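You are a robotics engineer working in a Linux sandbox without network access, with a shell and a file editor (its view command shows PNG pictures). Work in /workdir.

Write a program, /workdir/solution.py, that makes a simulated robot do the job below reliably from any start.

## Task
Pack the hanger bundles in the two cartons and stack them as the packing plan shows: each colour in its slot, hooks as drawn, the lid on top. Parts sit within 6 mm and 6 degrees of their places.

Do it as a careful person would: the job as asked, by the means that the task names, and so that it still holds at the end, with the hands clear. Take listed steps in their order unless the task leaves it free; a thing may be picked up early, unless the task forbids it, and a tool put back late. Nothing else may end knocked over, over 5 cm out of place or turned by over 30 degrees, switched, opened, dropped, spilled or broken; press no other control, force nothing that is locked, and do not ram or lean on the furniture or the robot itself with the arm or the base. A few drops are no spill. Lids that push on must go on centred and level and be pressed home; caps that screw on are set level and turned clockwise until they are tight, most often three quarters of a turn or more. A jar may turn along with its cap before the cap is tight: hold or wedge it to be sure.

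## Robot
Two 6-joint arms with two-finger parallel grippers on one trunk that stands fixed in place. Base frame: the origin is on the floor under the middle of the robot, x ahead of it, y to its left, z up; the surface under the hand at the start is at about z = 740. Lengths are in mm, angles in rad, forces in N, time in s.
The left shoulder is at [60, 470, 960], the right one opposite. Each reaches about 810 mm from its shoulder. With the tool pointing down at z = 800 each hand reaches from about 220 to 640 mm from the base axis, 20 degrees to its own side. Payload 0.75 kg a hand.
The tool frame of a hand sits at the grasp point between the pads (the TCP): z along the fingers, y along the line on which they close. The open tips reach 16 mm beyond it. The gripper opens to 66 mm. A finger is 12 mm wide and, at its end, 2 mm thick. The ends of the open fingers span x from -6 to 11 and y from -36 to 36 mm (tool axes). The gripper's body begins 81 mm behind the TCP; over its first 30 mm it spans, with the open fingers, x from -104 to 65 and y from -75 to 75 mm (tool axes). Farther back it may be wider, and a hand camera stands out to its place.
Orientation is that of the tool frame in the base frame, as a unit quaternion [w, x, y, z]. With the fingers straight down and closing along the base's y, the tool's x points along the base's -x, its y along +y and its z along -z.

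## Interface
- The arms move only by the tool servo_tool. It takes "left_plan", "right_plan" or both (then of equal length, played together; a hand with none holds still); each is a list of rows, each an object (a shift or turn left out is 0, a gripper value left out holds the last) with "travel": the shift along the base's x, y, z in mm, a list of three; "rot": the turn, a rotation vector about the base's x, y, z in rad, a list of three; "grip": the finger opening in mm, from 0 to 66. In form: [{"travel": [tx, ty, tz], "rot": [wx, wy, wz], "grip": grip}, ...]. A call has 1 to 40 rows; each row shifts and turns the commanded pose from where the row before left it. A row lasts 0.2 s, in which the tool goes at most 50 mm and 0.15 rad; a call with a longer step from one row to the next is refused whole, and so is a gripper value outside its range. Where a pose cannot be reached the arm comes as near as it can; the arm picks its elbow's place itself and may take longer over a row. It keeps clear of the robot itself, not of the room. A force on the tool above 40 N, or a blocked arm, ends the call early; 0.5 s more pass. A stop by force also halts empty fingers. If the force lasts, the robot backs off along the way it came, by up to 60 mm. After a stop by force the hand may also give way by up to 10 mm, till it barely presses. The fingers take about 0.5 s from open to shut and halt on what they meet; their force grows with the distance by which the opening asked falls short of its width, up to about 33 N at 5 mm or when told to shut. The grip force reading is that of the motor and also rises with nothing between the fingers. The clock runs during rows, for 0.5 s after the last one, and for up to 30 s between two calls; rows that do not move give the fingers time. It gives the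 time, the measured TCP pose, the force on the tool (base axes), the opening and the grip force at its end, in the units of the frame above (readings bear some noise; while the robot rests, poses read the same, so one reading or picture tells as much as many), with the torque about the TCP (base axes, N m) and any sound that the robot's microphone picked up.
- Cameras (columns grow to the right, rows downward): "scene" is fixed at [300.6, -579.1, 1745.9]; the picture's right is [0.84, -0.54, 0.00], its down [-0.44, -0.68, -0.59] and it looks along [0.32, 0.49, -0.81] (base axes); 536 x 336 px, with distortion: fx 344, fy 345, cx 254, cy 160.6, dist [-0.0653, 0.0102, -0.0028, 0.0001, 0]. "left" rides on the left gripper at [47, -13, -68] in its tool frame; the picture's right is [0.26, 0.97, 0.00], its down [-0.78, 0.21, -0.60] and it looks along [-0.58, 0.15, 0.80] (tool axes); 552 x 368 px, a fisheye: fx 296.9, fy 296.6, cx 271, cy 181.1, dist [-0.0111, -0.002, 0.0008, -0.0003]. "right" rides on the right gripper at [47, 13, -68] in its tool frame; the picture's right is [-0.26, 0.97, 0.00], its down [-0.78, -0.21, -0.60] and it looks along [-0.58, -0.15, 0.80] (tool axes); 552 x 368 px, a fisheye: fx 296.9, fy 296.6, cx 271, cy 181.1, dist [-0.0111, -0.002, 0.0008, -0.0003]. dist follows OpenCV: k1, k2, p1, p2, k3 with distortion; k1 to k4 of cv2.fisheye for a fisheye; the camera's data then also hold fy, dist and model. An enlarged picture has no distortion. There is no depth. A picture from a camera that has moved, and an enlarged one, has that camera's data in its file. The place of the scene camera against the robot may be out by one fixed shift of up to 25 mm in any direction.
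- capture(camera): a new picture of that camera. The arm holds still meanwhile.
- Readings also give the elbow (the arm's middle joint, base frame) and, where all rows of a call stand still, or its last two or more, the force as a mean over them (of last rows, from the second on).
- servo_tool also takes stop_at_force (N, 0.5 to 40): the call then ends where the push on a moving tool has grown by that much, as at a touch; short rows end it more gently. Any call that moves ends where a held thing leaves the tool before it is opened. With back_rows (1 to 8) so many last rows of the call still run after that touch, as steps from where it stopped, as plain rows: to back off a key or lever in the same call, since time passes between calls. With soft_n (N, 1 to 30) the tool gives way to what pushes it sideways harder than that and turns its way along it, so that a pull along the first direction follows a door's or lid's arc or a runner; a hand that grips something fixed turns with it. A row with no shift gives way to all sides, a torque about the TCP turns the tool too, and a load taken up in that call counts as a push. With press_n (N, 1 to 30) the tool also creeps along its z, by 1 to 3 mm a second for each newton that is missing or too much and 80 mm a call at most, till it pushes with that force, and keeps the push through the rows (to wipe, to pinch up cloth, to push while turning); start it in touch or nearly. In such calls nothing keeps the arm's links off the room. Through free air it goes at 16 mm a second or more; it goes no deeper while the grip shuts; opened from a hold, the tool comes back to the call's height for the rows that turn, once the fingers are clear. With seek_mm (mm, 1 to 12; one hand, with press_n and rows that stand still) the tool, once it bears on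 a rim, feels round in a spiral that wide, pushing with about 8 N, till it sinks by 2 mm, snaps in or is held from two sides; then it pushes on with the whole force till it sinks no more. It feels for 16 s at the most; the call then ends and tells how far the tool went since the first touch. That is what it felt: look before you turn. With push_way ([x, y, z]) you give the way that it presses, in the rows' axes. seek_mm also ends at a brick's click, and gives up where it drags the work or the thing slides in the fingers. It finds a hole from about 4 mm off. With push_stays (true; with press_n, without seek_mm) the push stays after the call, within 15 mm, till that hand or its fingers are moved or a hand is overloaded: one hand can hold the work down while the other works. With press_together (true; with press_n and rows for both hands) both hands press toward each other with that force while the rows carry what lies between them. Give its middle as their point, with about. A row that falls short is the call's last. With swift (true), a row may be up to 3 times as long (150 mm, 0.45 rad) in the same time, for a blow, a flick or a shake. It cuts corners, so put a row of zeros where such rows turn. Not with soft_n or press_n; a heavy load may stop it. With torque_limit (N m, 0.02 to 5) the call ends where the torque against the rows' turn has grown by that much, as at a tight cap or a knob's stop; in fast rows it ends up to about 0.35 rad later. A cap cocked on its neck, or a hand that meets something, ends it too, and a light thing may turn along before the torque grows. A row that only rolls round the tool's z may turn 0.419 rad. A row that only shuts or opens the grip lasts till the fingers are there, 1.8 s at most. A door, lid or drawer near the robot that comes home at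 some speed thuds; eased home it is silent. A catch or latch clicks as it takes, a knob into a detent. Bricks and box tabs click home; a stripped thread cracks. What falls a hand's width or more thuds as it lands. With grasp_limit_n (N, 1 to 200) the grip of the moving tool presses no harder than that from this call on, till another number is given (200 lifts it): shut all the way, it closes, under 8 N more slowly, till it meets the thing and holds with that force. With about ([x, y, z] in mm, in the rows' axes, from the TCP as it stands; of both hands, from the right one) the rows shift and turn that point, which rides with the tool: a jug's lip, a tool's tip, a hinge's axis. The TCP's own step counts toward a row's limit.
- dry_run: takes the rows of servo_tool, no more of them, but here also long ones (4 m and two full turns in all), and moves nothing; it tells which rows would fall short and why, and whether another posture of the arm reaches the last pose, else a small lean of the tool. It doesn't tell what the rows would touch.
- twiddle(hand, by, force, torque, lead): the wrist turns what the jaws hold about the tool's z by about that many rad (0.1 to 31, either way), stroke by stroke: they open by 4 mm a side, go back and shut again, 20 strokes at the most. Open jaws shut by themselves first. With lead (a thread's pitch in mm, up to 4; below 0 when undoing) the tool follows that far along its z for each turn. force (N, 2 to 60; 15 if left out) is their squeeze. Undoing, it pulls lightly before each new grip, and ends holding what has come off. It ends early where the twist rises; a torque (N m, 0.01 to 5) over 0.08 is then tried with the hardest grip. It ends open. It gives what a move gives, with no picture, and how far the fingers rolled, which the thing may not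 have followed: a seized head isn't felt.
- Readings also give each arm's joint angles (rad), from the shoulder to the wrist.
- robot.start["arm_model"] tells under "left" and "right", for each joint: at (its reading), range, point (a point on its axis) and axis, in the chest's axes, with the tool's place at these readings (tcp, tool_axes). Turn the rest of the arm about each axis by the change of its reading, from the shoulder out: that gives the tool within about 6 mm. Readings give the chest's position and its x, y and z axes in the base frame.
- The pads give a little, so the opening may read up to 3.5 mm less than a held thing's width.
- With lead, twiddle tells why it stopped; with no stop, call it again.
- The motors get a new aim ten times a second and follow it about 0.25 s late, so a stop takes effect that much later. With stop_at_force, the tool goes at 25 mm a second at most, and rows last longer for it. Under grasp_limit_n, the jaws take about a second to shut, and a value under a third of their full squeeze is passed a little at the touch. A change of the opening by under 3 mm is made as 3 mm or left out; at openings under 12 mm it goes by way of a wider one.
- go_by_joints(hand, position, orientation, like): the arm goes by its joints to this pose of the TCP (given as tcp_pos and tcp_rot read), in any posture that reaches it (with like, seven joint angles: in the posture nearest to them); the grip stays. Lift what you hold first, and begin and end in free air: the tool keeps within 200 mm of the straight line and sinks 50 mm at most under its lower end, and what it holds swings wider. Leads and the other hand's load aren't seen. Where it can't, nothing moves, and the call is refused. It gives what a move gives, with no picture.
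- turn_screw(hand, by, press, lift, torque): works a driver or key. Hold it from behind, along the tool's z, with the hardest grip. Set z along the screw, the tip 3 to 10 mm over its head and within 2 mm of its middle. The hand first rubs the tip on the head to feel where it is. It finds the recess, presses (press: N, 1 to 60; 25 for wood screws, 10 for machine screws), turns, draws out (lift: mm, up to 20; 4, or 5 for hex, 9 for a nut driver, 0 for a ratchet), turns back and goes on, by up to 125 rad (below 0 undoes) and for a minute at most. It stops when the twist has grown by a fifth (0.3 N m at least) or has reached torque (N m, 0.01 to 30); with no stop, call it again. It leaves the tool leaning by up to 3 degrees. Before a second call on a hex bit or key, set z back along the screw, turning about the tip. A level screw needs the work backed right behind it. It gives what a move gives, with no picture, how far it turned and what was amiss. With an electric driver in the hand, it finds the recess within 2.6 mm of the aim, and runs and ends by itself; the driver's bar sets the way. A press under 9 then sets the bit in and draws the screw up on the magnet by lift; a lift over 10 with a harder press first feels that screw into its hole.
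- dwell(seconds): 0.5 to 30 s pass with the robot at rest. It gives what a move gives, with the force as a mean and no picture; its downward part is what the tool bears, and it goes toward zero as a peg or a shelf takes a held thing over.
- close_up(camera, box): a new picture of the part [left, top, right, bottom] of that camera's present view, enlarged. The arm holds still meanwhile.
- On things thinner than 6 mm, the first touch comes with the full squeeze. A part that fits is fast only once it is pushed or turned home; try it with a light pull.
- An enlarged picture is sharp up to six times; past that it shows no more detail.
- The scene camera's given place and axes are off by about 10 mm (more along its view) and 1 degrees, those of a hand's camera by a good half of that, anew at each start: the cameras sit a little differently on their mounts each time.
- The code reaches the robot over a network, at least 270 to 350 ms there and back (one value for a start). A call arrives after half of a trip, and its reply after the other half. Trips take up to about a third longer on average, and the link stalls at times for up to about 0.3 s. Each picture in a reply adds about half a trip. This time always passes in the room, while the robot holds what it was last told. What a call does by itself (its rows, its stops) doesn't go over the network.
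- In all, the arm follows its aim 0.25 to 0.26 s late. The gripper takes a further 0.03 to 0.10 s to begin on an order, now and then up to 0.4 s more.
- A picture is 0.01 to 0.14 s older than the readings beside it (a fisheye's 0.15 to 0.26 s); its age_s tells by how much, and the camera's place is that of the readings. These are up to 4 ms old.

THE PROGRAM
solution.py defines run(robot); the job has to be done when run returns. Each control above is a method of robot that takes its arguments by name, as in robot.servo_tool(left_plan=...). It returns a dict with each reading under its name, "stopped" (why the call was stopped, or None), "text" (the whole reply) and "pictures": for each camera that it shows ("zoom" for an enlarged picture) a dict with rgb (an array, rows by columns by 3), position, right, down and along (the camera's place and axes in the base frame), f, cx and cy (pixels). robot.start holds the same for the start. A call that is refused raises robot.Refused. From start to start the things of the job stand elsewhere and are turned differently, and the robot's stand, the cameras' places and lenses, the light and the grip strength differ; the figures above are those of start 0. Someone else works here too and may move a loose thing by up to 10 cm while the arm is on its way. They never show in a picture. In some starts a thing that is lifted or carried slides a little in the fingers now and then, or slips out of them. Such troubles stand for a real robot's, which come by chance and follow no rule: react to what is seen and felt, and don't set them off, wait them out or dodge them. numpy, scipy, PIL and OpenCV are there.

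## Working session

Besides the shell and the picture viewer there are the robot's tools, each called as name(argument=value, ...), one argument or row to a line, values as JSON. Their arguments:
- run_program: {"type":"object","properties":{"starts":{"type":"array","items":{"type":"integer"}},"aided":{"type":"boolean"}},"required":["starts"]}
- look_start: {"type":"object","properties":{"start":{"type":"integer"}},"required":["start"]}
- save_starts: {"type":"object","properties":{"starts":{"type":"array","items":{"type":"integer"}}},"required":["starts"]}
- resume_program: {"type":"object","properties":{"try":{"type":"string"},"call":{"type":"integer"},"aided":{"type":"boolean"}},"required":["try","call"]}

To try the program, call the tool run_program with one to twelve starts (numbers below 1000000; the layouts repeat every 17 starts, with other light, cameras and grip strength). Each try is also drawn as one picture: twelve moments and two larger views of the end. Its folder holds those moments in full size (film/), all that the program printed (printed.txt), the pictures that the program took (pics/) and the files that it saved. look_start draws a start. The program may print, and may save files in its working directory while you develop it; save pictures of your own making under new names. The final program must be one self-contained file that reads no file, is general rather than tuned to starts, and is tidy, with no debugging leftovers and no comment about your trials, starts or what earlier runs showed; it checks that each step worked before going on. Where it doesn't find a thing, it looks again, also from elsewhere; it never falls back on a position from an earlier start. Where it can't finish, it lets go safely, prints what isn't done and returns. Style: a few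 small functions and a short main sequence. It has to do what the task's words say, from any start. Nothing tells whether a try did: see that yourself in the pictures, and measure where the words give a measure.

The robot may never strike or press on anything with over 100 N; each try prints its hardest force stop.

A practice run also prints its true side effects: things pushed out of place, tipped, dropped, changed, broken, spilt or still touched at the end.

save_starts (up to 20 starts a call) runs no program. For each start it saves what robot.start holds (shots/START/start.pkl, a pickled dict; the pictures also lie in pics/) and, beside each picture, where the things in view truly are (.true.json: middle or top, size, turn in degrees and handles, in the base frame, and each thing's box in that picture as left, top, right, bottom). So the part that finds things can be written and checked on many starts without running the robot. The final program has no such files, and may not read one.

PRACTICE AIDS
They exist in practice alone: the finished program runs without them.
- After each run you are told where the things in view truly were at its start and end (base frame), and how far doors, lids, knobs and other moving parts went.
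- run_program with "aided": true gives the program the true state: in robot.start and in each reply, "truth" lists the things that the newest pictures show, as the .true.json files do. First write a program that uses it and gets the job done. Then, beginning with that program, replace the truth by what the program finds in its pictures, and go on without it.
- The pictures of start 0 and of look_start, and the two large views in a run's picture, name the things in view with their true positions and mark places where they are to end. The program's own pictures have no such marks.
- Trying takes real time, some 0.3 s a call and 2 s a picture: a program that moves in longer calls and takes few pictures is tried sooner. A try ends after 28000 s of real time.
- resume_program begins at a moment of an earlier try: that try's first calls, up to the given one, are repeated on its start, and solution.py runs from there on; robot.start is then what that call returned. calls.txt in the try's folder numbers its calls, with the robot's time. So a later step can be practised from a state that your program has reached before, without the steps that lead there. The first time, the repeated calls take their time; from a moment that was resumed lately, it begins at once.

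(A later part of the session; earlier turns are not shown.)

View /workdir/v/a.png

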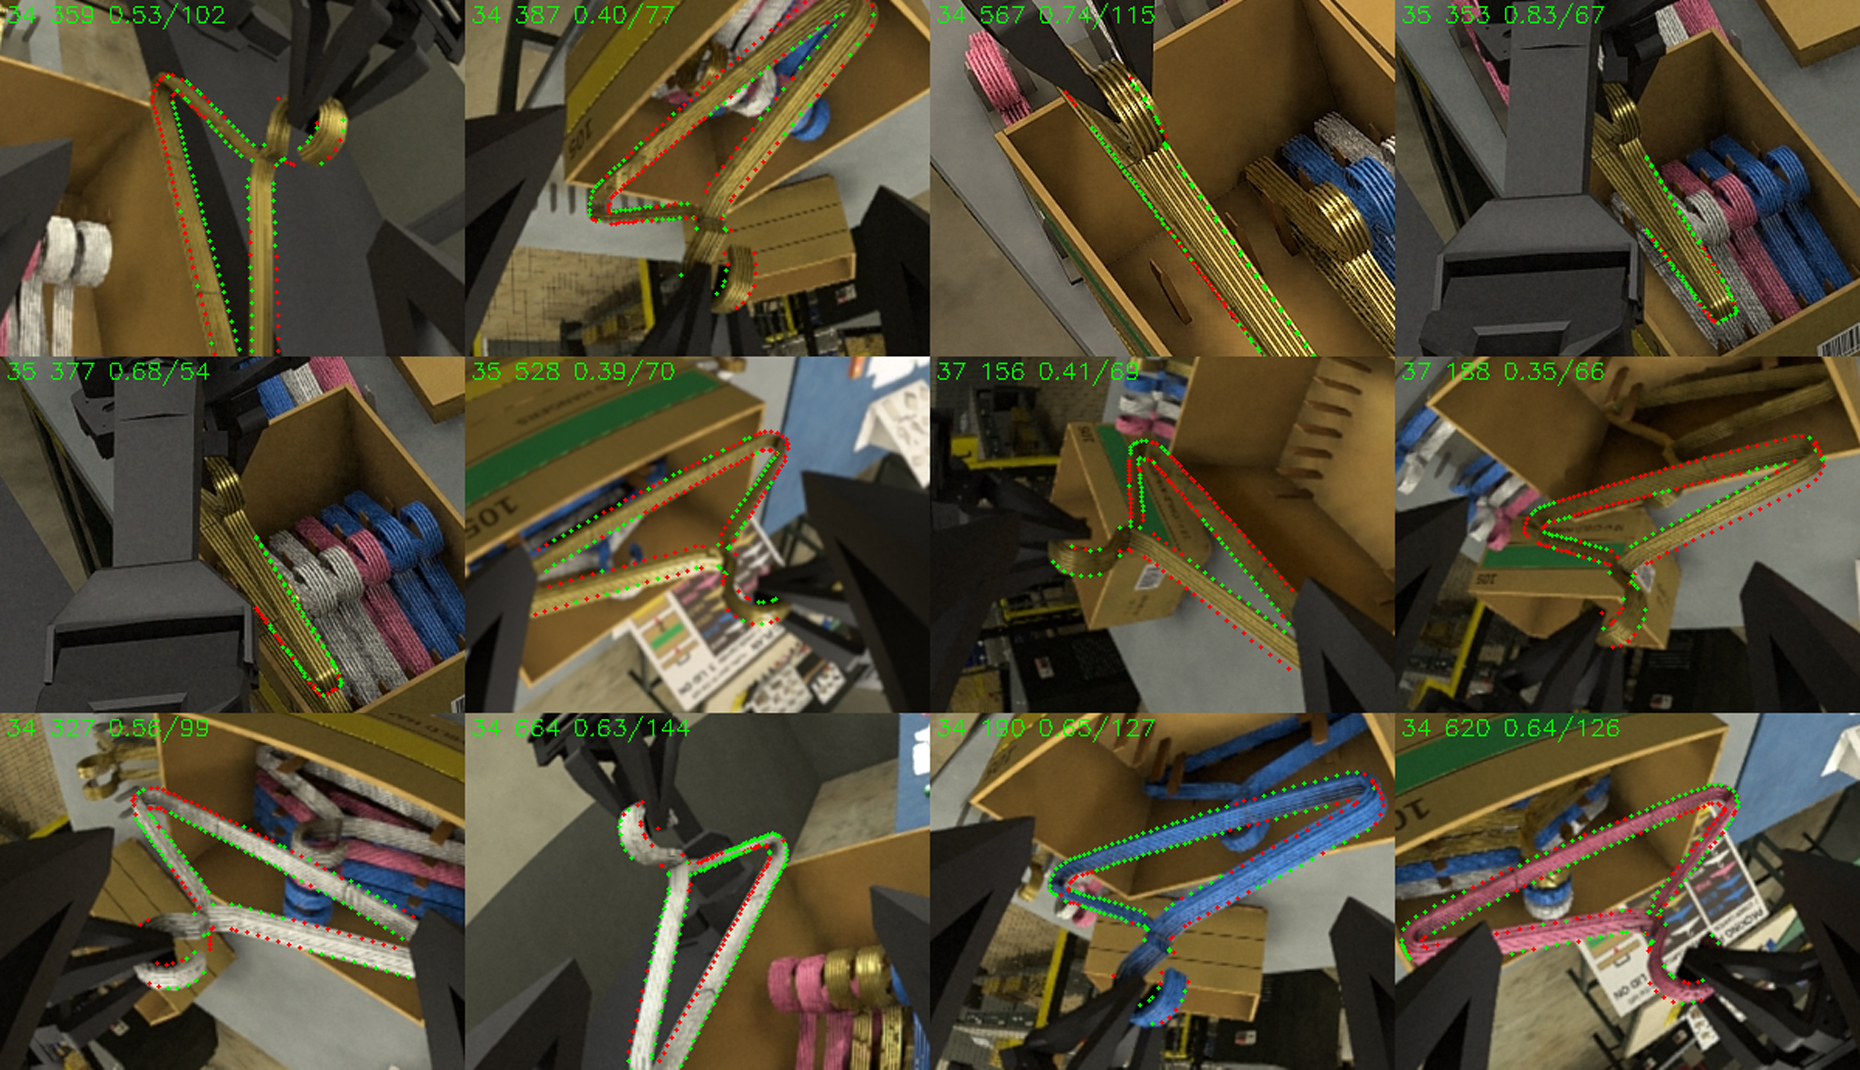

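```bash
cd /workdir && wc -l src/*.py && cat src/10_geometry.py src/20_arm.py src/30_shapes.py
```

```text
  144 src/10_geometry.py
  171 src/20_arm.py
  154 src/30_shapes.py
  163 src/40_vision.py
  104 src/50_survey.py
   59 src/55_finding.py
  244 src/60_planning.py
   65 src/65_reading.py
  266 src/70_scene.py
  163 src/80_job.py
 1533 total
"""Pack the hanger bundles into two cartons, stack the cartons and put the lid on."""
from collections import Counter, defaultdict
from contextlib import suppress
from itertools import islice

import cv2
import numpy as np
from scipy.sparse.csgraph import dijkstra
from scipy.spatial.transform import Rotation

# ------------------------------------------------------------------ geometry

X, Y, Z, RX, RY, RZ = range(6)
DEG = np.pi / 180
RANDOM = np.random.default_rng(0)


class Trouble(Exception):
    """A step that could not be done."""


def move(axis, value):
    """Shift along or turn about one axis, as 4x4 matrices."""
    value = np.asarray(value, float)
    T = np.zeros(value.shape + (4, 4)) + np.eye(4)
    if axis < RX:
        T[..., axis, 3] = value
    else:
        i, j = (axis + 1) % 3, (axis + 2) % 3
        T[..., i, i] = T[..., j, j] = np.cos(value)
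        T[..., j, i], T[..., i, j] = np.sin(value), -np.sin(value)
    return T


def pose(x=0, y=0, z=0, yaw=0):
    return move(X, x) @ move(Y, y) @ move(Z, z) @ move(RZ, yaw)


def frame(position, axes):
    T = np.eye(4)
    T[:3, :3], T[:3, 3] = Rotation.from_matrix(axes).as_matrix(), position
    return T


def inv(T):
    return np.linalg.inv(T)


def exp(twist):
    """Pose of a shift and a rotation vector."""
    twist = np.asarray(twist, float)
    T = np.zeros(twist.shape[:-1] + (4, 4)) + np.eye(4)
    T[..., :3, :3] = Rotation.from_rotvec(twist[..., 3:]).as_matrix()
    T[..., :3, 3] = twist[..., :3]
    return T


def log(T):
    return np.concatenate([T[..., :3, 3], Rotation.from_matrix(T[..., :3, :3]).as_rotvec()], -1)


def adjoint(T):
    """Carries twists from a frame into its parent."""
    A = np.zeros(T.shape[:-2] + (6, 6))
    A[..., :3, :3] = A[..., 3:, 3:] = T[..., :3, :3]
    A[..., :3, 3:] = np.cross(T[..., :3, 3:], T[..., :3, :3], axis=-2)
    return A


def carried(T, cov):
    """The covariance of a twist, carried from a frame into its parent."""
    return adjoint(T) @ cov @ np.swapaxes(adjoint(T), -1, -2)


def apply(T, points):
    return np.asarray(points) @ np.swapaxes(T[..., :3, :3], -1, -2) + T[..., None, :3, 3]


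def norm(v):
    return np.linalg.norm(v, axis=-1)


def wrap(angle):
    return (angle + np.pi) % (2 * np.pi) - np.pi


def yaw_of(T):
    return np.arctan2(T[..., 1, 0], T[..., 0, 0])


def spread(x, y, z, rx, ry, rz):
    """Covariance of a twist from standard deviations in mm and degrees."""
    return np.diag(np.array([x, y, z, rx * DEG, ry * DEG, rz * DEG]) ** 2)


def between(A, B, step=12):
    """Poses on the straight way from A to B."""
    shift, turn = B[:3, 3] - A[:3, 3], log(inv(A) @ B)[3:]
    share = np.linspace(0, 1, 2 + int(max(norm(shift), 250 * norm(turn)) / step))[:, None]
    T = A @ exp(np.c_[0 * share * shift, share * turn])
    T[:, :3, 3] += share * shift
    return T


def raised(T, height):
    return move(Z, height) @ T


def grid(xs, ys, zs):
    return np.stack(np.meshgrid(xs, ys, zs), -1).reshape(-1, 3)


def box(x, y, z):
    """The matrix that maps the cube from -1 to 1 on the box with these ranges."""
    T = np.diag([*abs(np.diff([x, y, z])[:, 0]) / 2, 1])
    T[:3, 3] = np.mean([x, y, z], 1)
    return T


def half_sizes(boxes):
    return np.linalg.norm(boxes[..., :3, :3], axis=-2)


def grown(boxes, margin):
    return boxes * np.insert(1 + margin / half_sizes(boxes), 3, 1, -1)[..., None, :]


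def surface(boxes, step):
    """A grid of points on the faces of boxes."""
    points = []
    for T in boxes:
        grid = np.stack(np.meshgrid(*[np.linspace(-1, 1, 2 + int(2 * h / step)) for h in half_sizes(T)]), -1)
        points.append(apply(T, grid[abs(grid).max(-1) == 1]))
    return np.vstack(points)


def gaps(points, boxes):
    """How far points lie outside the nearest of the boxes."""
    flat = np.vstack([points.reshape(-1, 3).T, np.ones(points.size // 3)]).astype(np.float32)
    halves = half_sizes(boxes)[..., None].astype(np.float32)
    least = np.full(flat.shape[1], np.inf, np.float32)
    for rows, half in zip(inv(boxes)[:, :3].astype(np.float32) * halves, halves):
        least = np.minimum(least, (abs(rows @ flat) - half).max(0))
    return least.reshape(points.shape[:-1])


# ---------------------------------------------------------------------- arms

LINK_AXES = (X, Y, Z, RX, RY, RZ, RY, X, Z, RY, Z, RZ, RY, RZ, Z)
LINK_DOUBT = np.array([6, 6, 6, *np.full(2, .4 * DEG), *np.full(2, .6 * DEG), .5, .7, .6 * DEG, .7,
                       *np.full(3, 2.5 * DEG), .3])
JOINTS = [5, 6, 9, 11, 12, 13]
LOWEST = np.array([-170, -95, 32, -170, 17, -170]) * DEG
HIGHEST = np.array([170, 66, 160, 170, 120, 170]) * DEG
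MASSES = ((1, 6, (40, 0, 204), .79), (2, 9, (0, 0, 105), .32), (3, 9, (0, 0, 252), .41),
          (4, 12, (0, 0, 47), .115), (5, 14, (-12, 0, -107), .85))  # joint, link, place, kg
SOFTNESS = np.array([0, .2, .09, .5, .4, .5]) * DEG / 1000  # rad per N mm
UPPER_ARM = [box((-35, 75), (-45, 45), (-30, 330))]
FOREARM = [box((-28, 28), (-40, 40), (-30, 320))]
HAND = [box((-30, 30), (-35, 35), (-215, -111)), box((-25, 25), (-75, 75), (-111, -81)),
        box((25, 65), (-25, 25), (-111, -81)), box((38, 58), (-25, 25), (-81, -66)),
        box((-104, -25), (-25, 25), (-135, -83))]
FINGERS = [box((-6, 11), (-22, 22), (-5, 16)), box((-15, 17), (-33, 33), (-30, -5)),
           box((-23, 25), (-44, 44), (-81, -30))]


class Arm:
    """One arm: its calibrated kinematics and moves that make up for sag and friction."""
    jitter = spread(.4, .4, .4, .07, .07, .07)  # of its camera from one move to the next

    def __init__(self, robot, name):
        self.robot, self.name, self.other = robot, name, None
        self.side = 1 if name == 'left' else -1
        self.links = np.array([60, 470 * self.side, 960, 0, 0, 0, 0, 59.55, 300, 0, 300, 0, 0, 0, 199.75])
        self.error = np.zeros(21)  # of the 15 links and of the camera's mount
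        self.doubt = np.diag(np.r_[LINK_DOUBT, 6, 5, 6, np.full(3, .4 * DEG)] ** -2.)
        self.read(robot.start)
        self.aim = self.q - self.sag(self.q)
        self.stated_mount = inv(self.tool()) @ stated_pose(robot.start['pictures'][name])

    def frames(self, q, true=True):
        values = np.zeros(np.shape(q)[:-1] + (15,)) + self.links + self.error[:15] * true
        values[..., JOINTS] += q
        frames = [np.eye(4)]
        for k, axis in enumerate(LINK_AXES):
            frames.append(frames[-1] @ move(axis, values[..., k]))
        return np.stack(frames[1:], -3)

    def tool(self, q=None, true=True):
        return self.frames(self.q if q is None else q, true)[..., -1, :, :]

    def pose(self):
        return self.tool()

    def boxes(self):
        frames = self.frames(self.q)
        return np.vstack([frames[6] @ UPPER_ARM, frames[9] @ FOREARM, frames[14] @ (HAND + FINGERS)])

    def mount(self):
        return self.stated_mount @ exp(self.error[15:])

    def camera(self, q):
        """The camera's pose, and the twists by which each error moves it."""
        frames = self.frames(q)
        camera = frames[..., -1, :, :] @ self.mount()
        twists = np.swapaxes(adjoint(frames), -1, -2)[..., range(15), LINK_AXES, :]
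        return camera, np.concatenate([np.swapaxes(twists, -1, -2), adjoint(camera)], -1)

    def solve(self, T, true=True):
        """Joint angles for tool poses."""
        v = self.links + self.error[:15] * true
        T = inv(pose(*v[:3]) @ move(RX, v[3]) @ move(RY, v[4])) @ T
        wrist = T[..., :3, 3] - v[14] * T[..., :3, 2]
        upper, crank, fore = np.hypot(v[7], v[8]), np.arctan2(v[7], v[8]), v[10]
        bend = np.arccos(np.clip((norm(wrist) ** 2 - upper ** 2 - fore ** 2) / (2 * upper * fore), -1, 1))
        waist = np.arctan2(wrist[..., 1], wrist[..., 0])
        shoulder = (np.arctan2(norm(wrist[..., :2]), wrist[..., 2]) - crank
                    - np.arctan2(fore * np.sin(bend), upper + fore * np.cos(bend)))
        M = move(RY, -shoulder - bend - crank) @ move(RZ, -waist) @ T
        q = np.stack([waist, shoulder, bend + crank, np.arctan2(M[..., 1, 2], M[..., 0, 2]),
                      np.arccos(np.clip(M[..., 2, 2], -1, 1)), np.arctan2(M[..., 2, 1], -M[..., 2, 0])], -1)
        return wrap(q - v[JOINTS])

    def sag(self, q):
        """How far the arm's weight turns each joint."""
        frames, torque = self.frames(q, False), np.zeros(np.shape(q))
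        for last, link, place, mass in MASSES:
            centre = apply(frames[..., link, :, :], [place])[..., 0, :]
            for j, k in enumerate(JOINTS[:last + 1]):
                moment = np.cross(centre - frames[..., k, :3, 3], [0, 0, -9.81 * mass])
                torque[..., j] += (moment * frames[..., k, :3, LINK_AXES[k] - RX]).sum(-1)
        return torque * SOFTNESS

    def read(self, reply):
        turn = Rotation.from_quat(np.roll(reply[self.name + '_tcp_rot'], -1)).as_matrix()
        self.q = self.solve(frame(reply[self.name + '_tcp_pos'], turn), False)
        self.width = reply[self.name + '_width']

    def play(self, rows, **options):
        for i in range(0, len(rows), 40):
            reply = self.robot.servo_tool(**{self.name + '_plan': rows[i:i + 40]}, **options)
            self.read(reply)
            self.other.read(reply)
            if reply['stopped']:
                self.aim = self.q - self.sag(self.q)
                return reply['stopped']

    def follow(self, path, speed=42, grip=None, rest=0):
        """Go through joint waypoints at about that many mm a row."""
        path = self.paced(np.vstack([self.q, path]), speed)
        sag = self.sag(path)
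        friction = np.array([.14, .3, .42, .12, .21, .18]) * DEG + np.outer(.58 * abs(sag[:, 1]), np.eye(6)[1])
        lead, aims = self.aim - path[0] + sag[0], [self.aim]
        for i in range(1, len(path)):
            lead = np.clip(lead + 6 * (path[i] - path[i - 1]), -friction[i], friction[i])
            aims.append(path[i] - sag[i] + lead)
        tools = self.tool(np.array(aims), False)
        rows = []
        for A, B in zip(tools, tools[1:]):
            travel, turn = B[:3, 3] - A[:3, 3], log(B @ inv(A))[3:]
            parts = int(max(norm(travel) / 49.5, norm(turn) / .148)) + 1
            rows += [{'travel': (travel / parts).tolist(), 'rot': (turn / parts).tolist()}] * parts
        if grip is not None:
            rows[0] = dict(rows[0], grip=float(grip))
        stopped = self.play(rows + [{}] * rest)
        if stopped:
            raise Trouble(f'the {self.name} arm was stopped: {stopped}')
        self.aim = aims[-1] + .7 * (self.q - path[-1])

    def paced(self, path, speed):
        """One waypoint a row, slower at the start, at corners and at the end."""
        parts = 2 + int(abs(np.diff(path, axis=0)).max() / .03)
        fine = np.vstack([np.linspace(a, b, parts) for a, b in zip(path, path[1:])])
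        tools = self.tool(fine)
        steps = log(inv(tools[:-1]) @ tools[1:])
        cost = np.maximum(np.maximum(norm(steps[:, :3]), 310 * norm(steps[:, 3:])),
                          220 * abs(np.diff(fine, axis=0)).max(1))
        ways = np.diff(path, axis=0) / (norm(np.diff(path, axis=0))[:, None] + 1e-9)
        cost[parts - 1::parts] += speed * np.minimum(norm(np.diff(ways, axis=0)), 1)
        way = np.r_[0, np.cumsum(cost + 1e-9)]
        count = int(way[-1] / speed + 1.8) + (way[-1] > 2 * speed)
        pace = np.minimum(np.minimum(np.arange(count), np.arange(count)[::-1]) + .7, 2)
        marks = np.r_[0, np.cumsum(pace)] * way[-1] / pace.sum()
        return np.array([np.interp(marks, way, joint) for joint in fine.T]).T

    def go(self, *tools, speed=25, **options):
        """Go straight from one tool pose to the next."""
        path = self.solve(np.vstack([between(A, B)[1:] for A, B in zip((self.tool(), *tools), tools)]))
        if not within_reach(path, 6 * DEG).all():
            raise Trouble(f'the {self.name} arm cannot reach')
        self.follow(path, speed, **options)

    def settle(self, T, slack, hold=np.eye(4), points=((0, 0, 0),)):
        """Correct until points in a frame on the tool are within that many mm, along its axes, of their places."""
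        for _ in range(5):
            if (abs(apply(inv(T @ hold) @ self.tool() @ hold, points) - points) < slack).all():
                return
            self.go(T)

    def grip(self, width, **options):
        self.play([{'grip': float(width)}], **options)


def within_reach(q, spare=0):
    return ((q > LOWEST - spare) & (q < HIGHEST + spare / 2)).all(-1)


def strain(q):
    """Grows towards the joints' limits."""
    room = np.minimum(q - LOWEST, HIGHEST - q) / (np.array([20, 15, 22, 25, 20, 25]) * DEG)
    return np.where(within_reach(q), 2 * (np.clip(1 - room, 0, 1) ** 2).sum(-1), np.inf)


def stated_pose(picture):
    return frame(picture['position'], np.array([picture['right'], picture['down'], picture['along']]).T)


# -------------------------------------------------------------------- shapes

TABLE, TURNS = 740, (0, np.pi)
ORANGE, WARM, LIGHT, BLUE, PINK, GOLD, WHITE, OWN = range(8)  # picture channels
COLOURS = {'blue': BLUE, 'pink': PINK, 'gold': GOLD, 'white': WHITE}
TINTS = {'blue': (.43, .06, -.2), 'pink': (-.24, .33, -.05), 'gold': (-.41, -.16, .34), 'white': (-.07, -.05, .06),
         'yellow': (-.68, -.31, .65), 'green': (.06, -.72, .32)}  # in the channels BLUE, PINK and GOLD
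CARTON_HIGH, NESTED, LID_SEAT = 152, 144, 130  # heights over a carton's foot
FLOOR, TOOTH_TIPS, SLOT_PITCH = 13, 66, 24.4
RACK_FLOOR, RACK_TIPS, RACK_PITCH = 4, 52, 29
RACK_SLOTS = pose(0, np.arange(-3, 4) * RACK_PITCH, RACK_FLOOR)
CARD_LEAN = move(RX, -30 * DEG)
FINGER = np.array([  # z, least x, most x, inner y, outer y of a shut finger
    (16, -1.5, 8.35, 0, 2), (-20, -14.4, 15.7, 3.6, 17.6), (-34, -21, 23, 3.6, 24),
    (-50, -23, 25, 3.6, 29), (-81, -22, 22, 3.6, 29)])


def edge(a, b, inward, channel, bloom=.35, step=6, trim=3, radius=0):
    """Points on a straight edge: place, direction, the side that is higher in a channel, bloom in px, radius."""
    a, b = np.array(a, float), np.array(b, float)
    along = (b - a) / norm(b - a)
    points = np.linspace(a + trim * along, b - trim * along, max(2, int(norm(b - a) / step)))
    return np.c_[points, np.tile([*along, *inward, channel, bloom, radius], (len(points), 1))]


def outline(half, wide, z, inward, channel, *style):
    """The four edges of a level rectangle; inward gives (towards the middle, up)."""
    edges = []
    for s in (-1, 1):
        edges.append(edge((-half, s * wide, z), (half, s * wide, z), (0, -s * inward[0], inward[1]), channel, *style))
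        edges.append(edge((s * half, -wide, z), (s * half, wide, z), (-s * inward[0], 0, inward[1]), channel, *style))
    return edges


def pointing(x, y, z, heading, tilt=0, roll=0):
    """A tool pose that points down, tilted towards a heading; angles in degrees."""
    return pose(x, y, z, heading * DEG) @ move(RY, -tilt * DEG) @ move(RX, roll * DEG) @ np.diag([-1, 1, -1, 1])


def pinch(x, y, z, heading, tilt, depth, roll=0):
    """The tool pose at which the fingertips are that deep beyond a point."""
    return pointing(x, y, z, heading, tilt, roll) @ pose(-3.4, 0, depth - 16)


class Shape:
    """Edges to look for in pictures, boxes that hide them, and a hull to keep clear of."""

    def __init__(self, edges, boxes=(), hull=(), colours=-1, trust=.62):
        self.trust = trust  # the share of the edges that a view must show
        self.edges, self.boxes, self.hull = np.vstack(edges), np.reshape(boxes, (-1, 4, 4)), np.reshape(hull, (-1, 4, 4))
        self.colours = np.broadcast_to(colours, len(self.boxes))

    def placed(self, T, colour=LIGHT):
        """The shape in a parent frame, with its own colour known."""
        edges = self.edges.copy()
        edges[:, :9] = (edges[:, :9].reshape(-1, 3) @ T[:3, :3].T).reshape(-1, 9)
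        edges[:, :3] += T[:3, 3]
        edges[edges[:, 9] == OWN, 9] = colour
        return Shape([edges], T @ self.boxes, T @ self.hull, np.where(self.colours == OWN, colour, self.colours))

    def held_by(self, grasps, thick, openings, back, feet, give):
        """Add (tool pose, effort) pairs, the width when held, the openings on the way in, at the end of it and
        to let go, the run-up, the points that must go in first, and how it gives in the grip (tool axes)."""
        self.grasps, self.effort = (np.array(column) for column in zip(*grasps))
        self.squared, self.thick, self.back, self.give = self.grasps, thick, move(Z, -back), give
        self.wide, self.snug, self.loose = openings
        self.points, self.feet = surface(self.hull, 26), grid(*[(-half, half) for half in feet], 0)
        return self


def joined(shapes):
    return Shape([s.edges for s in shapes], np.vstack([s.boxes for s in shapes]), (), np.hstack([s.colours for s in shapes]))


def carton_shape():
    a, b, h, wall = 137.5, 90.65, CARTON_HIGH, 2.8
    edges = outline(a, b, h, (1, 0), ORANGE, .9) + outline(a - wall, b - wall, h, (-1, 0), ORANGE, .8)
    edges += outline(a, b, 7.5, (0, 1), WARM)
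    edges += [edge((s * a, t * b, 7.5), (s * a, t * b, h), (-s, -t, 0), WARM, step=10) for s in (-1, 1) for t in (-1, 1)]
    boxes = [box((-a, a), (s * b, s * (b - wall)), (7.5, h)) for s in (-1, 1)]
    boxes += [box((s * a, s * (a - wall)), (-b, b), (7.5, h)) for s in (-1, 1)]
    grasps = [(pose(yaw=side * np.pi / 2) @ pinch(along, out - 1, h, heading, tilt, 32), (tilt / 35) ** 2 + abs(along) / 35)
              for side, (half, out) in enumerate([(a, b), (b, a)] * 2) for along in (0, half - 48, 48 - half)
              for heading in (0, 180) for tilt in (0, 18, 32, 45, 55)]
    shape = Shape(edges, boxes + [box((-a, a), (-b, b), (7.5, FLOOR))], box((-139, 139), (-92, 92), (0, h)), WARM)
    return shape.held_by(grasps, 4.3, (30, 30, 26), 65, (a, b), spread(2, .8, 2.5, 2, 2.5, .8))


def lid_shape():
    a, b, h = 145, 98, 25.3
    boxes = [box((-a, a), (-b, b), (0, h)), box((-50, 50), (-7, 7), (h, 50))]
    rolls = (0, 10, -10, 18, -18, 25, -25)
    grasps = [(pinch(0, 0, 50, heading, tilt, 16, roll), (tilt / 40) ** 2 + (roll / 12) ** 2)
              for heading in (0, 180) for tilt in (0, 20, 35, 47) for roll in rolls]
    edges = outline(a, b, h, (1, 0), ORANGE, .1, 4)
    shadow = box((-a, a), (-b, b), (-30, 0))
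    shape = Shape(edges, boxes + [shadow], boxes).held_by(grasps, 14, (36, 36, 33), 50, (a, b), spread(2, 1, 2.5, 7, 2.5, 1))
    shape.squared = shape.grasps[::len(rolls)].repeat(len(rolls), 0)  # the handle may square up with the pads
    return shape


def bundle_shape():
    half = [(0, 74), (12, 65.7), (119, 26.8), (124.6, 19), (123.5, 10.5), (116, 5.5), (0, 5.5)]
    hook = [(19 * np.cos(a), 105.5 + 19 * np.sin(a)) for a in np.linspace(-15, 195, 8) * DEG]
    edges, boxes = [], []
    for line in (half, np.multiply(half, (-1, 1)), [(0, 74), (0, 84.5)], hook):
        for (x0, z0), (x1, z1) in zip(line, line[1:]):
            T, length = pose(x0, 0, z0) @ move(RY, np.arctan2(z0 - z1, x1 - x0)), np.hypot(x1 - x0, z1 - z0)
            wires = [edge((0, 6.8 * s, 1.8 * t), (length, 6.8 * s, 1.8 * t), (0, -s, -t), OWN, 0, 6, 2, 1.1)
                     for s in (-1, 1) for t in (-1, 1)]
            edges.append(Shape(wires).placed(T, OWN).edges)
            boxes.append(T @ box((-.5, length + .5), (-7.9, 7.9), (-2.9, 2.9)))
    for x, z, radius, way in ((0, 105.5, 21.7, 1), (0, 105.5, 21.7, -1), (116, 15.5, 11.8, -1), (-116, 15.5, 11.8, 1)):
        edges.append(edge((x, -8, z), (x, 8, z), (way, 0, 0), OWN, 0, 3, 1.2, radius))
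    hull = [box((-130, 130), (-8.5, 8.5), (0, 66)), box((-26, 26), (-8.5, 8.5), (66, 127))]
    grasps = [(pinch(0, 0, 105, heading, tilt, 2), (tilt / 35) ** 2 + (tilt / 48) ** 8)
              for heading in (0, 180) for tilt in (0, 10, 20, 28, 35, 41, 46, 51)]
    return Shape(edges, boxes, hull, OWN, .35).held_by(grasps, 14.5, (27, 20, 22), 60, (78, 0), spread(2.5, .5, 3.5, 3, 3, 1.5))


def rack_shape():
    teeth = [box((x - 6, x + 6), (y - 2, y + 2), (0, RACK_TIPS)) for x in (-78, 78) for y in (np.arange(8) - 3.5) * RACK_PITCH]
    return Shape([np.zeros((0, 12))], teeth, box((-105, 105), (-112, 112), (0, RACK_TIPS)), trust=.33)


def card_shape():
    def rectangle(left, right, low, high, s):
        return [edge((x, 0, low), (x, 0, high), (t * s, 0, 0), WHITE, 0, 9) for x, t in ((left, 1), (right, -1))] + [
            edge((left, 0, z), (right, 0, z), (0, 0, t * s), WHITE, 0, 9) for z, t in ((low, 1), (high, -1))]

    edges = rectangle(-211, 211, 0, 303, 1) + rectangle(-202, -62.5, 10, 249, -1) + rectangle(-53.5, 86, 10, 249, -1)
    edges += rectangle(103, 196, 32, 98, -1) + rectangle(103, 196, 110, 176, -1)
    sheet = Shape(edges, box((-211, 211), (0, 2), (0, 303)), box((-215, 215), (-2, 110), (0, 305)))
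    return sheet.placed(CARD_LEAN)


def fingers_shape(width):
    edges = []
    for s in (-1, 1):
        (z0, lo0, hi0, in0, out0), (z1, lo1, hi1, in1, out1) = FINGER[:2] + np.array([0, 0, 0, 1, 1]) * width / 2
        edges.append(edge((hi0, s * out0, z0), (hi1, s * out1, z1), (1, s, 0), LIGHT, 0, 2))
        edges.append(edge((lo0, s * in0, z0), (lo1, s * in1, z1), (-1, -s, 0), LIGHT, 0, 2))
        edges.append(edge((lo0, s * in0, z0), (hi0, s * in0, z0), (0, -s, 1), LIGHT, 0, 1, 1.5))
    return Shape(edges)


def finger_corners(width, s):
    return np.array([[(x, s * (y + width / 2), z) for x in (lo, hi) for y in (inner, outer)]
                     for z, lo, hi, inner, outer in FINGER])


CARTON, LID, BUNDLE, RACK, CARD = carton_shape(), lid_shape(), bundle_shape(), rack_shape(), card_shape()
```

```bash
cd /workdir && cat src/40_vision.py src/50_survey.py
```

```text
# -------------------------------------------------------------------- vision

class View:
    """One picture, with the eye that took it."""

    def __init__(self, picture, eye):
        self.picture, self.eye, self.q = picture, eye, eye.q
        self.rgb = cv2.GaussianBlur(picture['rgb'].astype(np.float32), (0, 0), .7)
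        self.rgb /= np.percentile(self.rgb[..., 0], 90)
        r, g, b = np.moveaxis(self.rgb, 2, 0)
        self.channels = np.dstack([r - .6 * b, (r - b) / (r + b + .1), self.rgb.max(2), (b - r) / (r + b + .1),
                                   (r + b - 2 * g) / (r + g + .1), (g - b) / (g + b + .1), self.rgb.min(2)])
        self.covered = np.zeros(r.shape, np.uint8)
        self.covered[:3] = self.covered[-3:] = self.covered[:, :3] = self.covered[:, -3:] = 1

    def cover_fingers(self):
        for s in (-1, 1):
            corners = apply(inv(self.eye.mount()), finger_corners(self.eye.width, s))
            for a, b in zip(corners, corners[1:]):
                pixels = self.project(np.linspace(a, b, 4).reshape(-1, 3))
                cv2.fillConvexPoly(self.covered, cv2.convexHull(pixels.round().astype(np.int32)), 1)
        self.covered = cv2.dilate(self.covered, np.ones((5, 5)))

    def pose(self):
        return self.eye.camera(self.q)[0]

    def project(self, points):
        """Pixels of points in the camera's frame."""
        c, k = self.picture, self.picture.get('dist')
        x, y, z = np.moveaxis(points, -1, 0)
        if c.get('model') == 'fisheye':
            r = np.hypot(x, y) + 1e-9
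            t = np.arctan2(r, z)
            scale = t * np.polyval([*k[::-1], 1], np.minimum(t * t, 3)) / r
            x, y = x * scale, y * scale
        else:
            x, y = np.clip([x, y] / np.maximum(z, 1), -1.5, 1.5)
            if k is not None:
                rr = x * x + y * y
                scale = 1 + rr * (k[0] + rr * (k[1] + rr * k[4]))
                x, y = (x * scale + 2 * k[2] * x * y + k[3] * (rr + 2 * x * x),
                        y * scale + 2 * k[3] * x * y + k[2] * (rr + 2 * y * y))
        return np.stack([c['f'] * x + c['cx'], c.get('fy', c['f']) * y + c['cy']], -1)

    def at(self, image, pixels):
        """Nearest values of an image."""
        u = np.clip(pixels + .5, 0, np.array(self.covered.shape[::-1]) - 1).astype(int)
        return image[u[..., 1], u[..., 0]]

    def covers(self, points):
        """Which points of the camera's frame are outside the picture or behind the fingers."""
        return (points[:, 2] < 10) | (self.at(self.covered, self.project(points)) > 0)

    def tints(self, points):
        """The names of the colours at those points of the camera's frame that the picture shows."""
        values = self.at(self.channels, self.project(points[~self.covers(points)]))[:, None, BLUE:WHITE]
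        return np.array(list(TINTS))[norm(values - list(TINTS.values())).argmin(1)]


def hits(points, boxes):
    """How far before each point of the camera's frame its line of sight enters each box; nan if it doesn't."""
    back, inner = inv(boxes).astype(np.float32), (1 - .3 / half_sizes(boxes))[..., None].astype(np.float32)
    rays = back[:, :3, :3] @ points.T.astype(np.float32) + 1e-12
    near, far = ((s * inner - back[:, :3, 3:]) / rays for s in (-1, 1))
    enter, leave = np.minimum(near, far).max(1), np.maximum(near, far).min(1)
    return np.where((enter < leave) & (leave > 0), (1 - enter) * norm(points), np.nan)


def trace(view, edges, T):
    """Pixels of edge points, their normals, and how far a twist of T moves them along these."""
    points = apply(T, edges[:, :3])
    pixels = view.project(points)
    slope = (view.project(points[:, None] + .01 * T[:3, :3].T) - pixels[:, None]) / .01
    normals = np.einsum('ni,nij->nj', edges[:, 3:6], slope) @ [[0, 1], [-1, 0]]
    normals /= norm(normals)[:, None] + 1e-9
    push = np.einsum('nij,nj->ni', slope, normals)
    side = np.where((push * edges[:, 6:9]).sum(1) < 0, -1, 1)[:, None]
    normals, push = normals * side, push * side
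    return pixels - normals * edges[:, 10:11], normals, np.c_[push, np.cross(edges[:, :3], push)]


def nearest_steps(view, edges, pixels, normals, reach):
    """How far along each normal the picture steps up; nan where it doesn't."""
    s = np.arange(-reach - 1, reach + 1.1, .5)
    line = (pixels[:, None] + s[:, None] * normals[:, None]).astype(np.float32)
    each = np.arange(len(edges))
    values = cv2.remap(view.channels, line, None, cv2.INTER_LINEAR)[each, :, edges[:, 9].astype(int)]
    rise = values[:, 2:] - values[:, :-2]
    a, b, c = rise[:, :-2], rise[:, 1:-1], rise[:, 2:]
    worth = ((b >= a) & (b > c) & (b > .02)) * np.minimum(b, .12) * np.exp(-(s[2:-2] / reach) ** 2)
    best = each, worth.argmax(1)
    found = s[2:-2][best[1]] + .25 * (a - c)[best] / ((a - 2 * b + c)[best] - 1e-9)
    return np.where(worth[best] > 0, found, np.nan)


class Fit:
    """A shape laid on the edges of a view: its pose in the camera's frame and how well it is known."""

    def __init__(self, view, shape, guess, cov, screens=()):
        self.view, self.shape, self.guess, self.screens = view, shape, guess, np.reshape(screens, (-1, 4, 4))
        self.pose, self.prior, self.count, self.share = guess, np.linalg.inv(cov), 0, 0
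        self.look()
        if len(self.edges) < 16:
            return
        moves = trace(view, self.edges, guess)[2]
        doubt = np.sqrt(np.percentile(np.einsum('ni,ij,nj->n', moves, cov, moves), 75))
        starts = self.likely_twists(cov, doubt) if doubt > 2.5 else [np.zeros(6)]
        tries = [self.refine(twist, (7, 5, 3)) for twist in starts]
        twist = max(tries, key=lambda t: t[1].sum() - t[0] @ self.prior @ t[0] / 2)[0]
        self.pose = guess @ exp(twist)
        self.look()
        if len(self.edges) >= 16:
            twist, met, self.weight, self.pull = self.refine(twist, (3, 2, 2))
            ways = [met[abs(self.edges[:, 3:6]).argmax(1) == axis] for axis in (X, Y)]
            self.pose, self.count = guess @ exp(twist), met.sum()
            self.share = min([met.mean()] + [way.mean() + .15 for way in ways if len(way) >= 12])

    def look(self):
        """Keep the edge points that can be seen."""
        edges = self.shape.edges.copy()
        sides = np.cross(edges[:, :3] - inv(self.pose)[:3, 3], edges[:, 3:6])
        sides *= (np.sign((sides * edges[:, 6:9]).sum(1)) / norm(sides))[:, None]
        edges[:, :3] -= sides * edges[:, 11:]
        self.edges = edges[self.shows(edges[:, :3] - 1.3 * sides * (edges[:, 11:] > 0), edges[:, 9])]

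    def shows(self, points, colours):
        """Which points are in plain view, with nothing of that colour behind them."""
        points = apply(self.pose, points)
        seen = ~self.view.covers(points)
        before = hits(points[seen], np.vstack([self.pose @ self.shape.boxes, self.screens]))
        alike = np.r_[self.shape.colours, [WARM] * len(self.screens)][:, None] == colours[seen]
        seen[seen] = ~((before > 2) | alike & (before < np.inf)).any(0)
        return seen

    def likely_twists(self, cov, doubt):
        view, edges = self.view, self.edges[::1 + len(self.edges) // 90]
        normals, each = trace(view, edges, self.guess)[1], np.arange(len(edges))
        soft = cv2.GaussianBlur(view.channels, (0, 0), np.clip(doubt / 8, 1, 2.5))
        rises = np.stack([cv2.Sobel(soft, -1, 1, 0), cv2.Sobel(soft, -1, 0, 1)], -1) / 8
        twists, kept = np.zeros((1, 6)), []
        for scale, count in ((1.3, 1500), (.3, 800), (.12, 500)):
            twists = twists[np.arange(count) % len(twists)] + RANDOM.multivariate_normal(np.zeros(6), cov * scale ** 2, count)
            pixels = view.project(apply(self.guess @ exp(twists), edges[:, :3]))
            rise = (view.at(rises, pixels)[:, each, edges[:, 9].astype(int)] * normals).sum(-1)
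            order = np.argsort(-np.clip(rise, -.01, .025).sum(1))[:40]
            twists, pixels = twists[order], pixels[order]
        for i in range(len(twists)):
            if all(abs(((pixels[i] - pixels[j]) * normals).sum(1)).mean() > 2.5 for j in kept):
                kept.append(i)
        return twists[kept[:4]]

    def refine(self, twist, reaches):
        for reach in reaches:
            pixels, normals, moves = trace(self.view, self.edges, self.guess @ exp(twist))
            gaps = np.nan_to_num(nearest_steps(self.view, self.edges, pixels, normals, reach), nan=99)
            for _ in range(3):
                weights = (1 + (gaps / (.35 * reach)) ** 2) ** -2 / (.6 * reach) ** 2
                weight = moves.T @ (moves * weights[:, None])
                change = np.linalg.solve(weight + self.prior, moves.T @ (weights * gaps) - self.prior @ twist)
                twist, gaps = twist + change, gaps - moves @ change
        return twist, abs(gaps) < .9, weight, self.prior @ twist


# ------------------------------------------------- calibration and placement

class SceneCamera:
    name, q, jitter = 'scene', np.zeros(6), spread(.4, .4, 2.5, .01, .01, .03)

    def __init__(self, picture):
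        self.stated, self.error = stated_pose(picture), np.zeros(6)
        self.doubt = np.linalg.inv(spread(18, 18, 22, 1.2, 1.2, 1.2))

    def camera(self, q):
        T = np.broadcast_to(self.stated @ exp(self.error), np.shape(q)[:-1] + (4, 4))
        return T, adjoint(T)


class Place:
    """Where a thing stands between two disturbances."""

    def __init__(self, T, cov):
        self.first, self.doubt, self.error = T, np.linalg.inv(cov), np.zeros(6)

    def pose(self):
        return self.first @ exp(self.error)

    def again(self, cov):
        """A new place about here, as high and as level as this one was first taken to be."""
        return Place(self.first @ exp(self.error * [1, 1, 0, 0, 0, 1]), cov)


class Survey:
    """Finds the errors of arms and cameras and the places of things from all sightings together."""

    def __init__(self, eyes):
        self.sightings = {eye: [] for eye in eyes}
        self.solve()

    def expect(self, view, place):
        """Pose of a place in a view's frame, and its covariance."""
        camera, twists = view.eye.camera(view.q)
        T = place.pose()
        moves, span = -adjoint(inv(T)) @ twists, self.spans[view.eye]
        if place in self.spans:
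            moves, span = np.c_[moves, np.eye(6)], np.r_[span, self.spans[place]]
        cov = moves @ self.cov[np.ix_(span, span)] @ moves.T
        cov += carried(inv(T) @ camera, view.eye.jitter) + (0 if place in self.spans else inv(place.doubt))
        return inv(camera) @ T, cov

    def add(self, fit, place):
        """Note a sighting of a place, or (with None) of the eye's own fingers."""
        jitter = carried(inv(fit.pose), fit.view.eye.jitter) * (.2 if place is None else 1)
        scale = min(1, 150 / fit.count)
        blur = scale * inv(np.eye(6) + scale * fit.weight @ jitter)
        self.sightings[fit.view.eye].append((fit.view.q, place, inv(fit.pose), blur @ fit.weight, blur @ fit.pull))
        self.solve()

    def vagueness(self, place, points):
        """The largest standard deviation of points at a place, given the calibration."""
        span = self.spans.get(place)
        covs = carried(pose(*-points.T), inv(place.doubt if span is None else self.weight[np.ix_(span, span)]))
        return np.linalg.eigvalsh(covs[:, :3, :3]).max() ** .5

    def forget(self, place):
        for sightings in self.sightings.values():
            sightings[:] = [sighting for sighting in sightings if sighting[1] is not place]

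    def solve(self):
        places = (sighting[1] for sightings in self.sightings.values() for sighting in sightings if sighting[1])
        unknowns = list(dict.fromkeys([*self.sightings, *places]))
        ends = np.cumsum([len(unknown.error) for unknown in unknowns])
        self.spans = {unknown: np.arange(end - len(unknown.error), end) for unknown, end in zip(unknowns, ends)}
        for _ in range(2):
            H, g = np.zeros((ends[-1], ends[-1])), np.zeros(ends[-1])
            for unknown, span in self.spans.items():
                H[np.ix_(span, span)], g[span] = unknown.doubt, unknown.doubt @ unknown.error
            for eye in self.sightings:
                if self.sightings[eye]:
                    self.gather(eye, H, g)
            self.weight, self.cov = H, inv(H)
            for unknown, span in self.spans.items():
                unknown.error = unknown.error - self.cov[span] @ g

    def gather(self, eye, H, g):
        q, places, back, weights, pulls = zip(*self.sightings[eye])
        cameras, twists = eye.camera(np.array(q))
        T = np.array([place.pose() if place else camera @ inv(eye.mount()) for place, camera in zip(places, cameras)])
        misses, slopes = log(np.array(back) @ inv(cameras) @ T), -adjoint(inv(T)) @ twists
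        for place, miss, moves, weight, pull in zip(places, misses, slopes, weights, pulls):
            if place:
                moves, span = np.c_[moves, np.eye(6)], np.r_[self.spans[eye], self.spans[place]]
            else:
                moves, span = moves[:, 15:], self.spans[eye][15:]
            trust = 1 / (1 + miss @ weight @ miss / 30)
            H[np.ix_(span, span)] += trust * moves.T @ weight @ moves
            g[span] += trust * moves.T @ (weight @ miss - pull)


def sight_fingers(survey, view):
    """Find where the camera sits on its hand."""
    arm, span = view.eye, survey.spans[view.eye][15:]
    cov = carried(arm.mount(), survey.cov[np.ix_(span, span)] + .2 * arm.jitter)
    fit = Fit(view, fingers_shape(arm.width), inv(arm.mount()), cov)
    if fit.share > .6:
        survey.add(fit, None)
```

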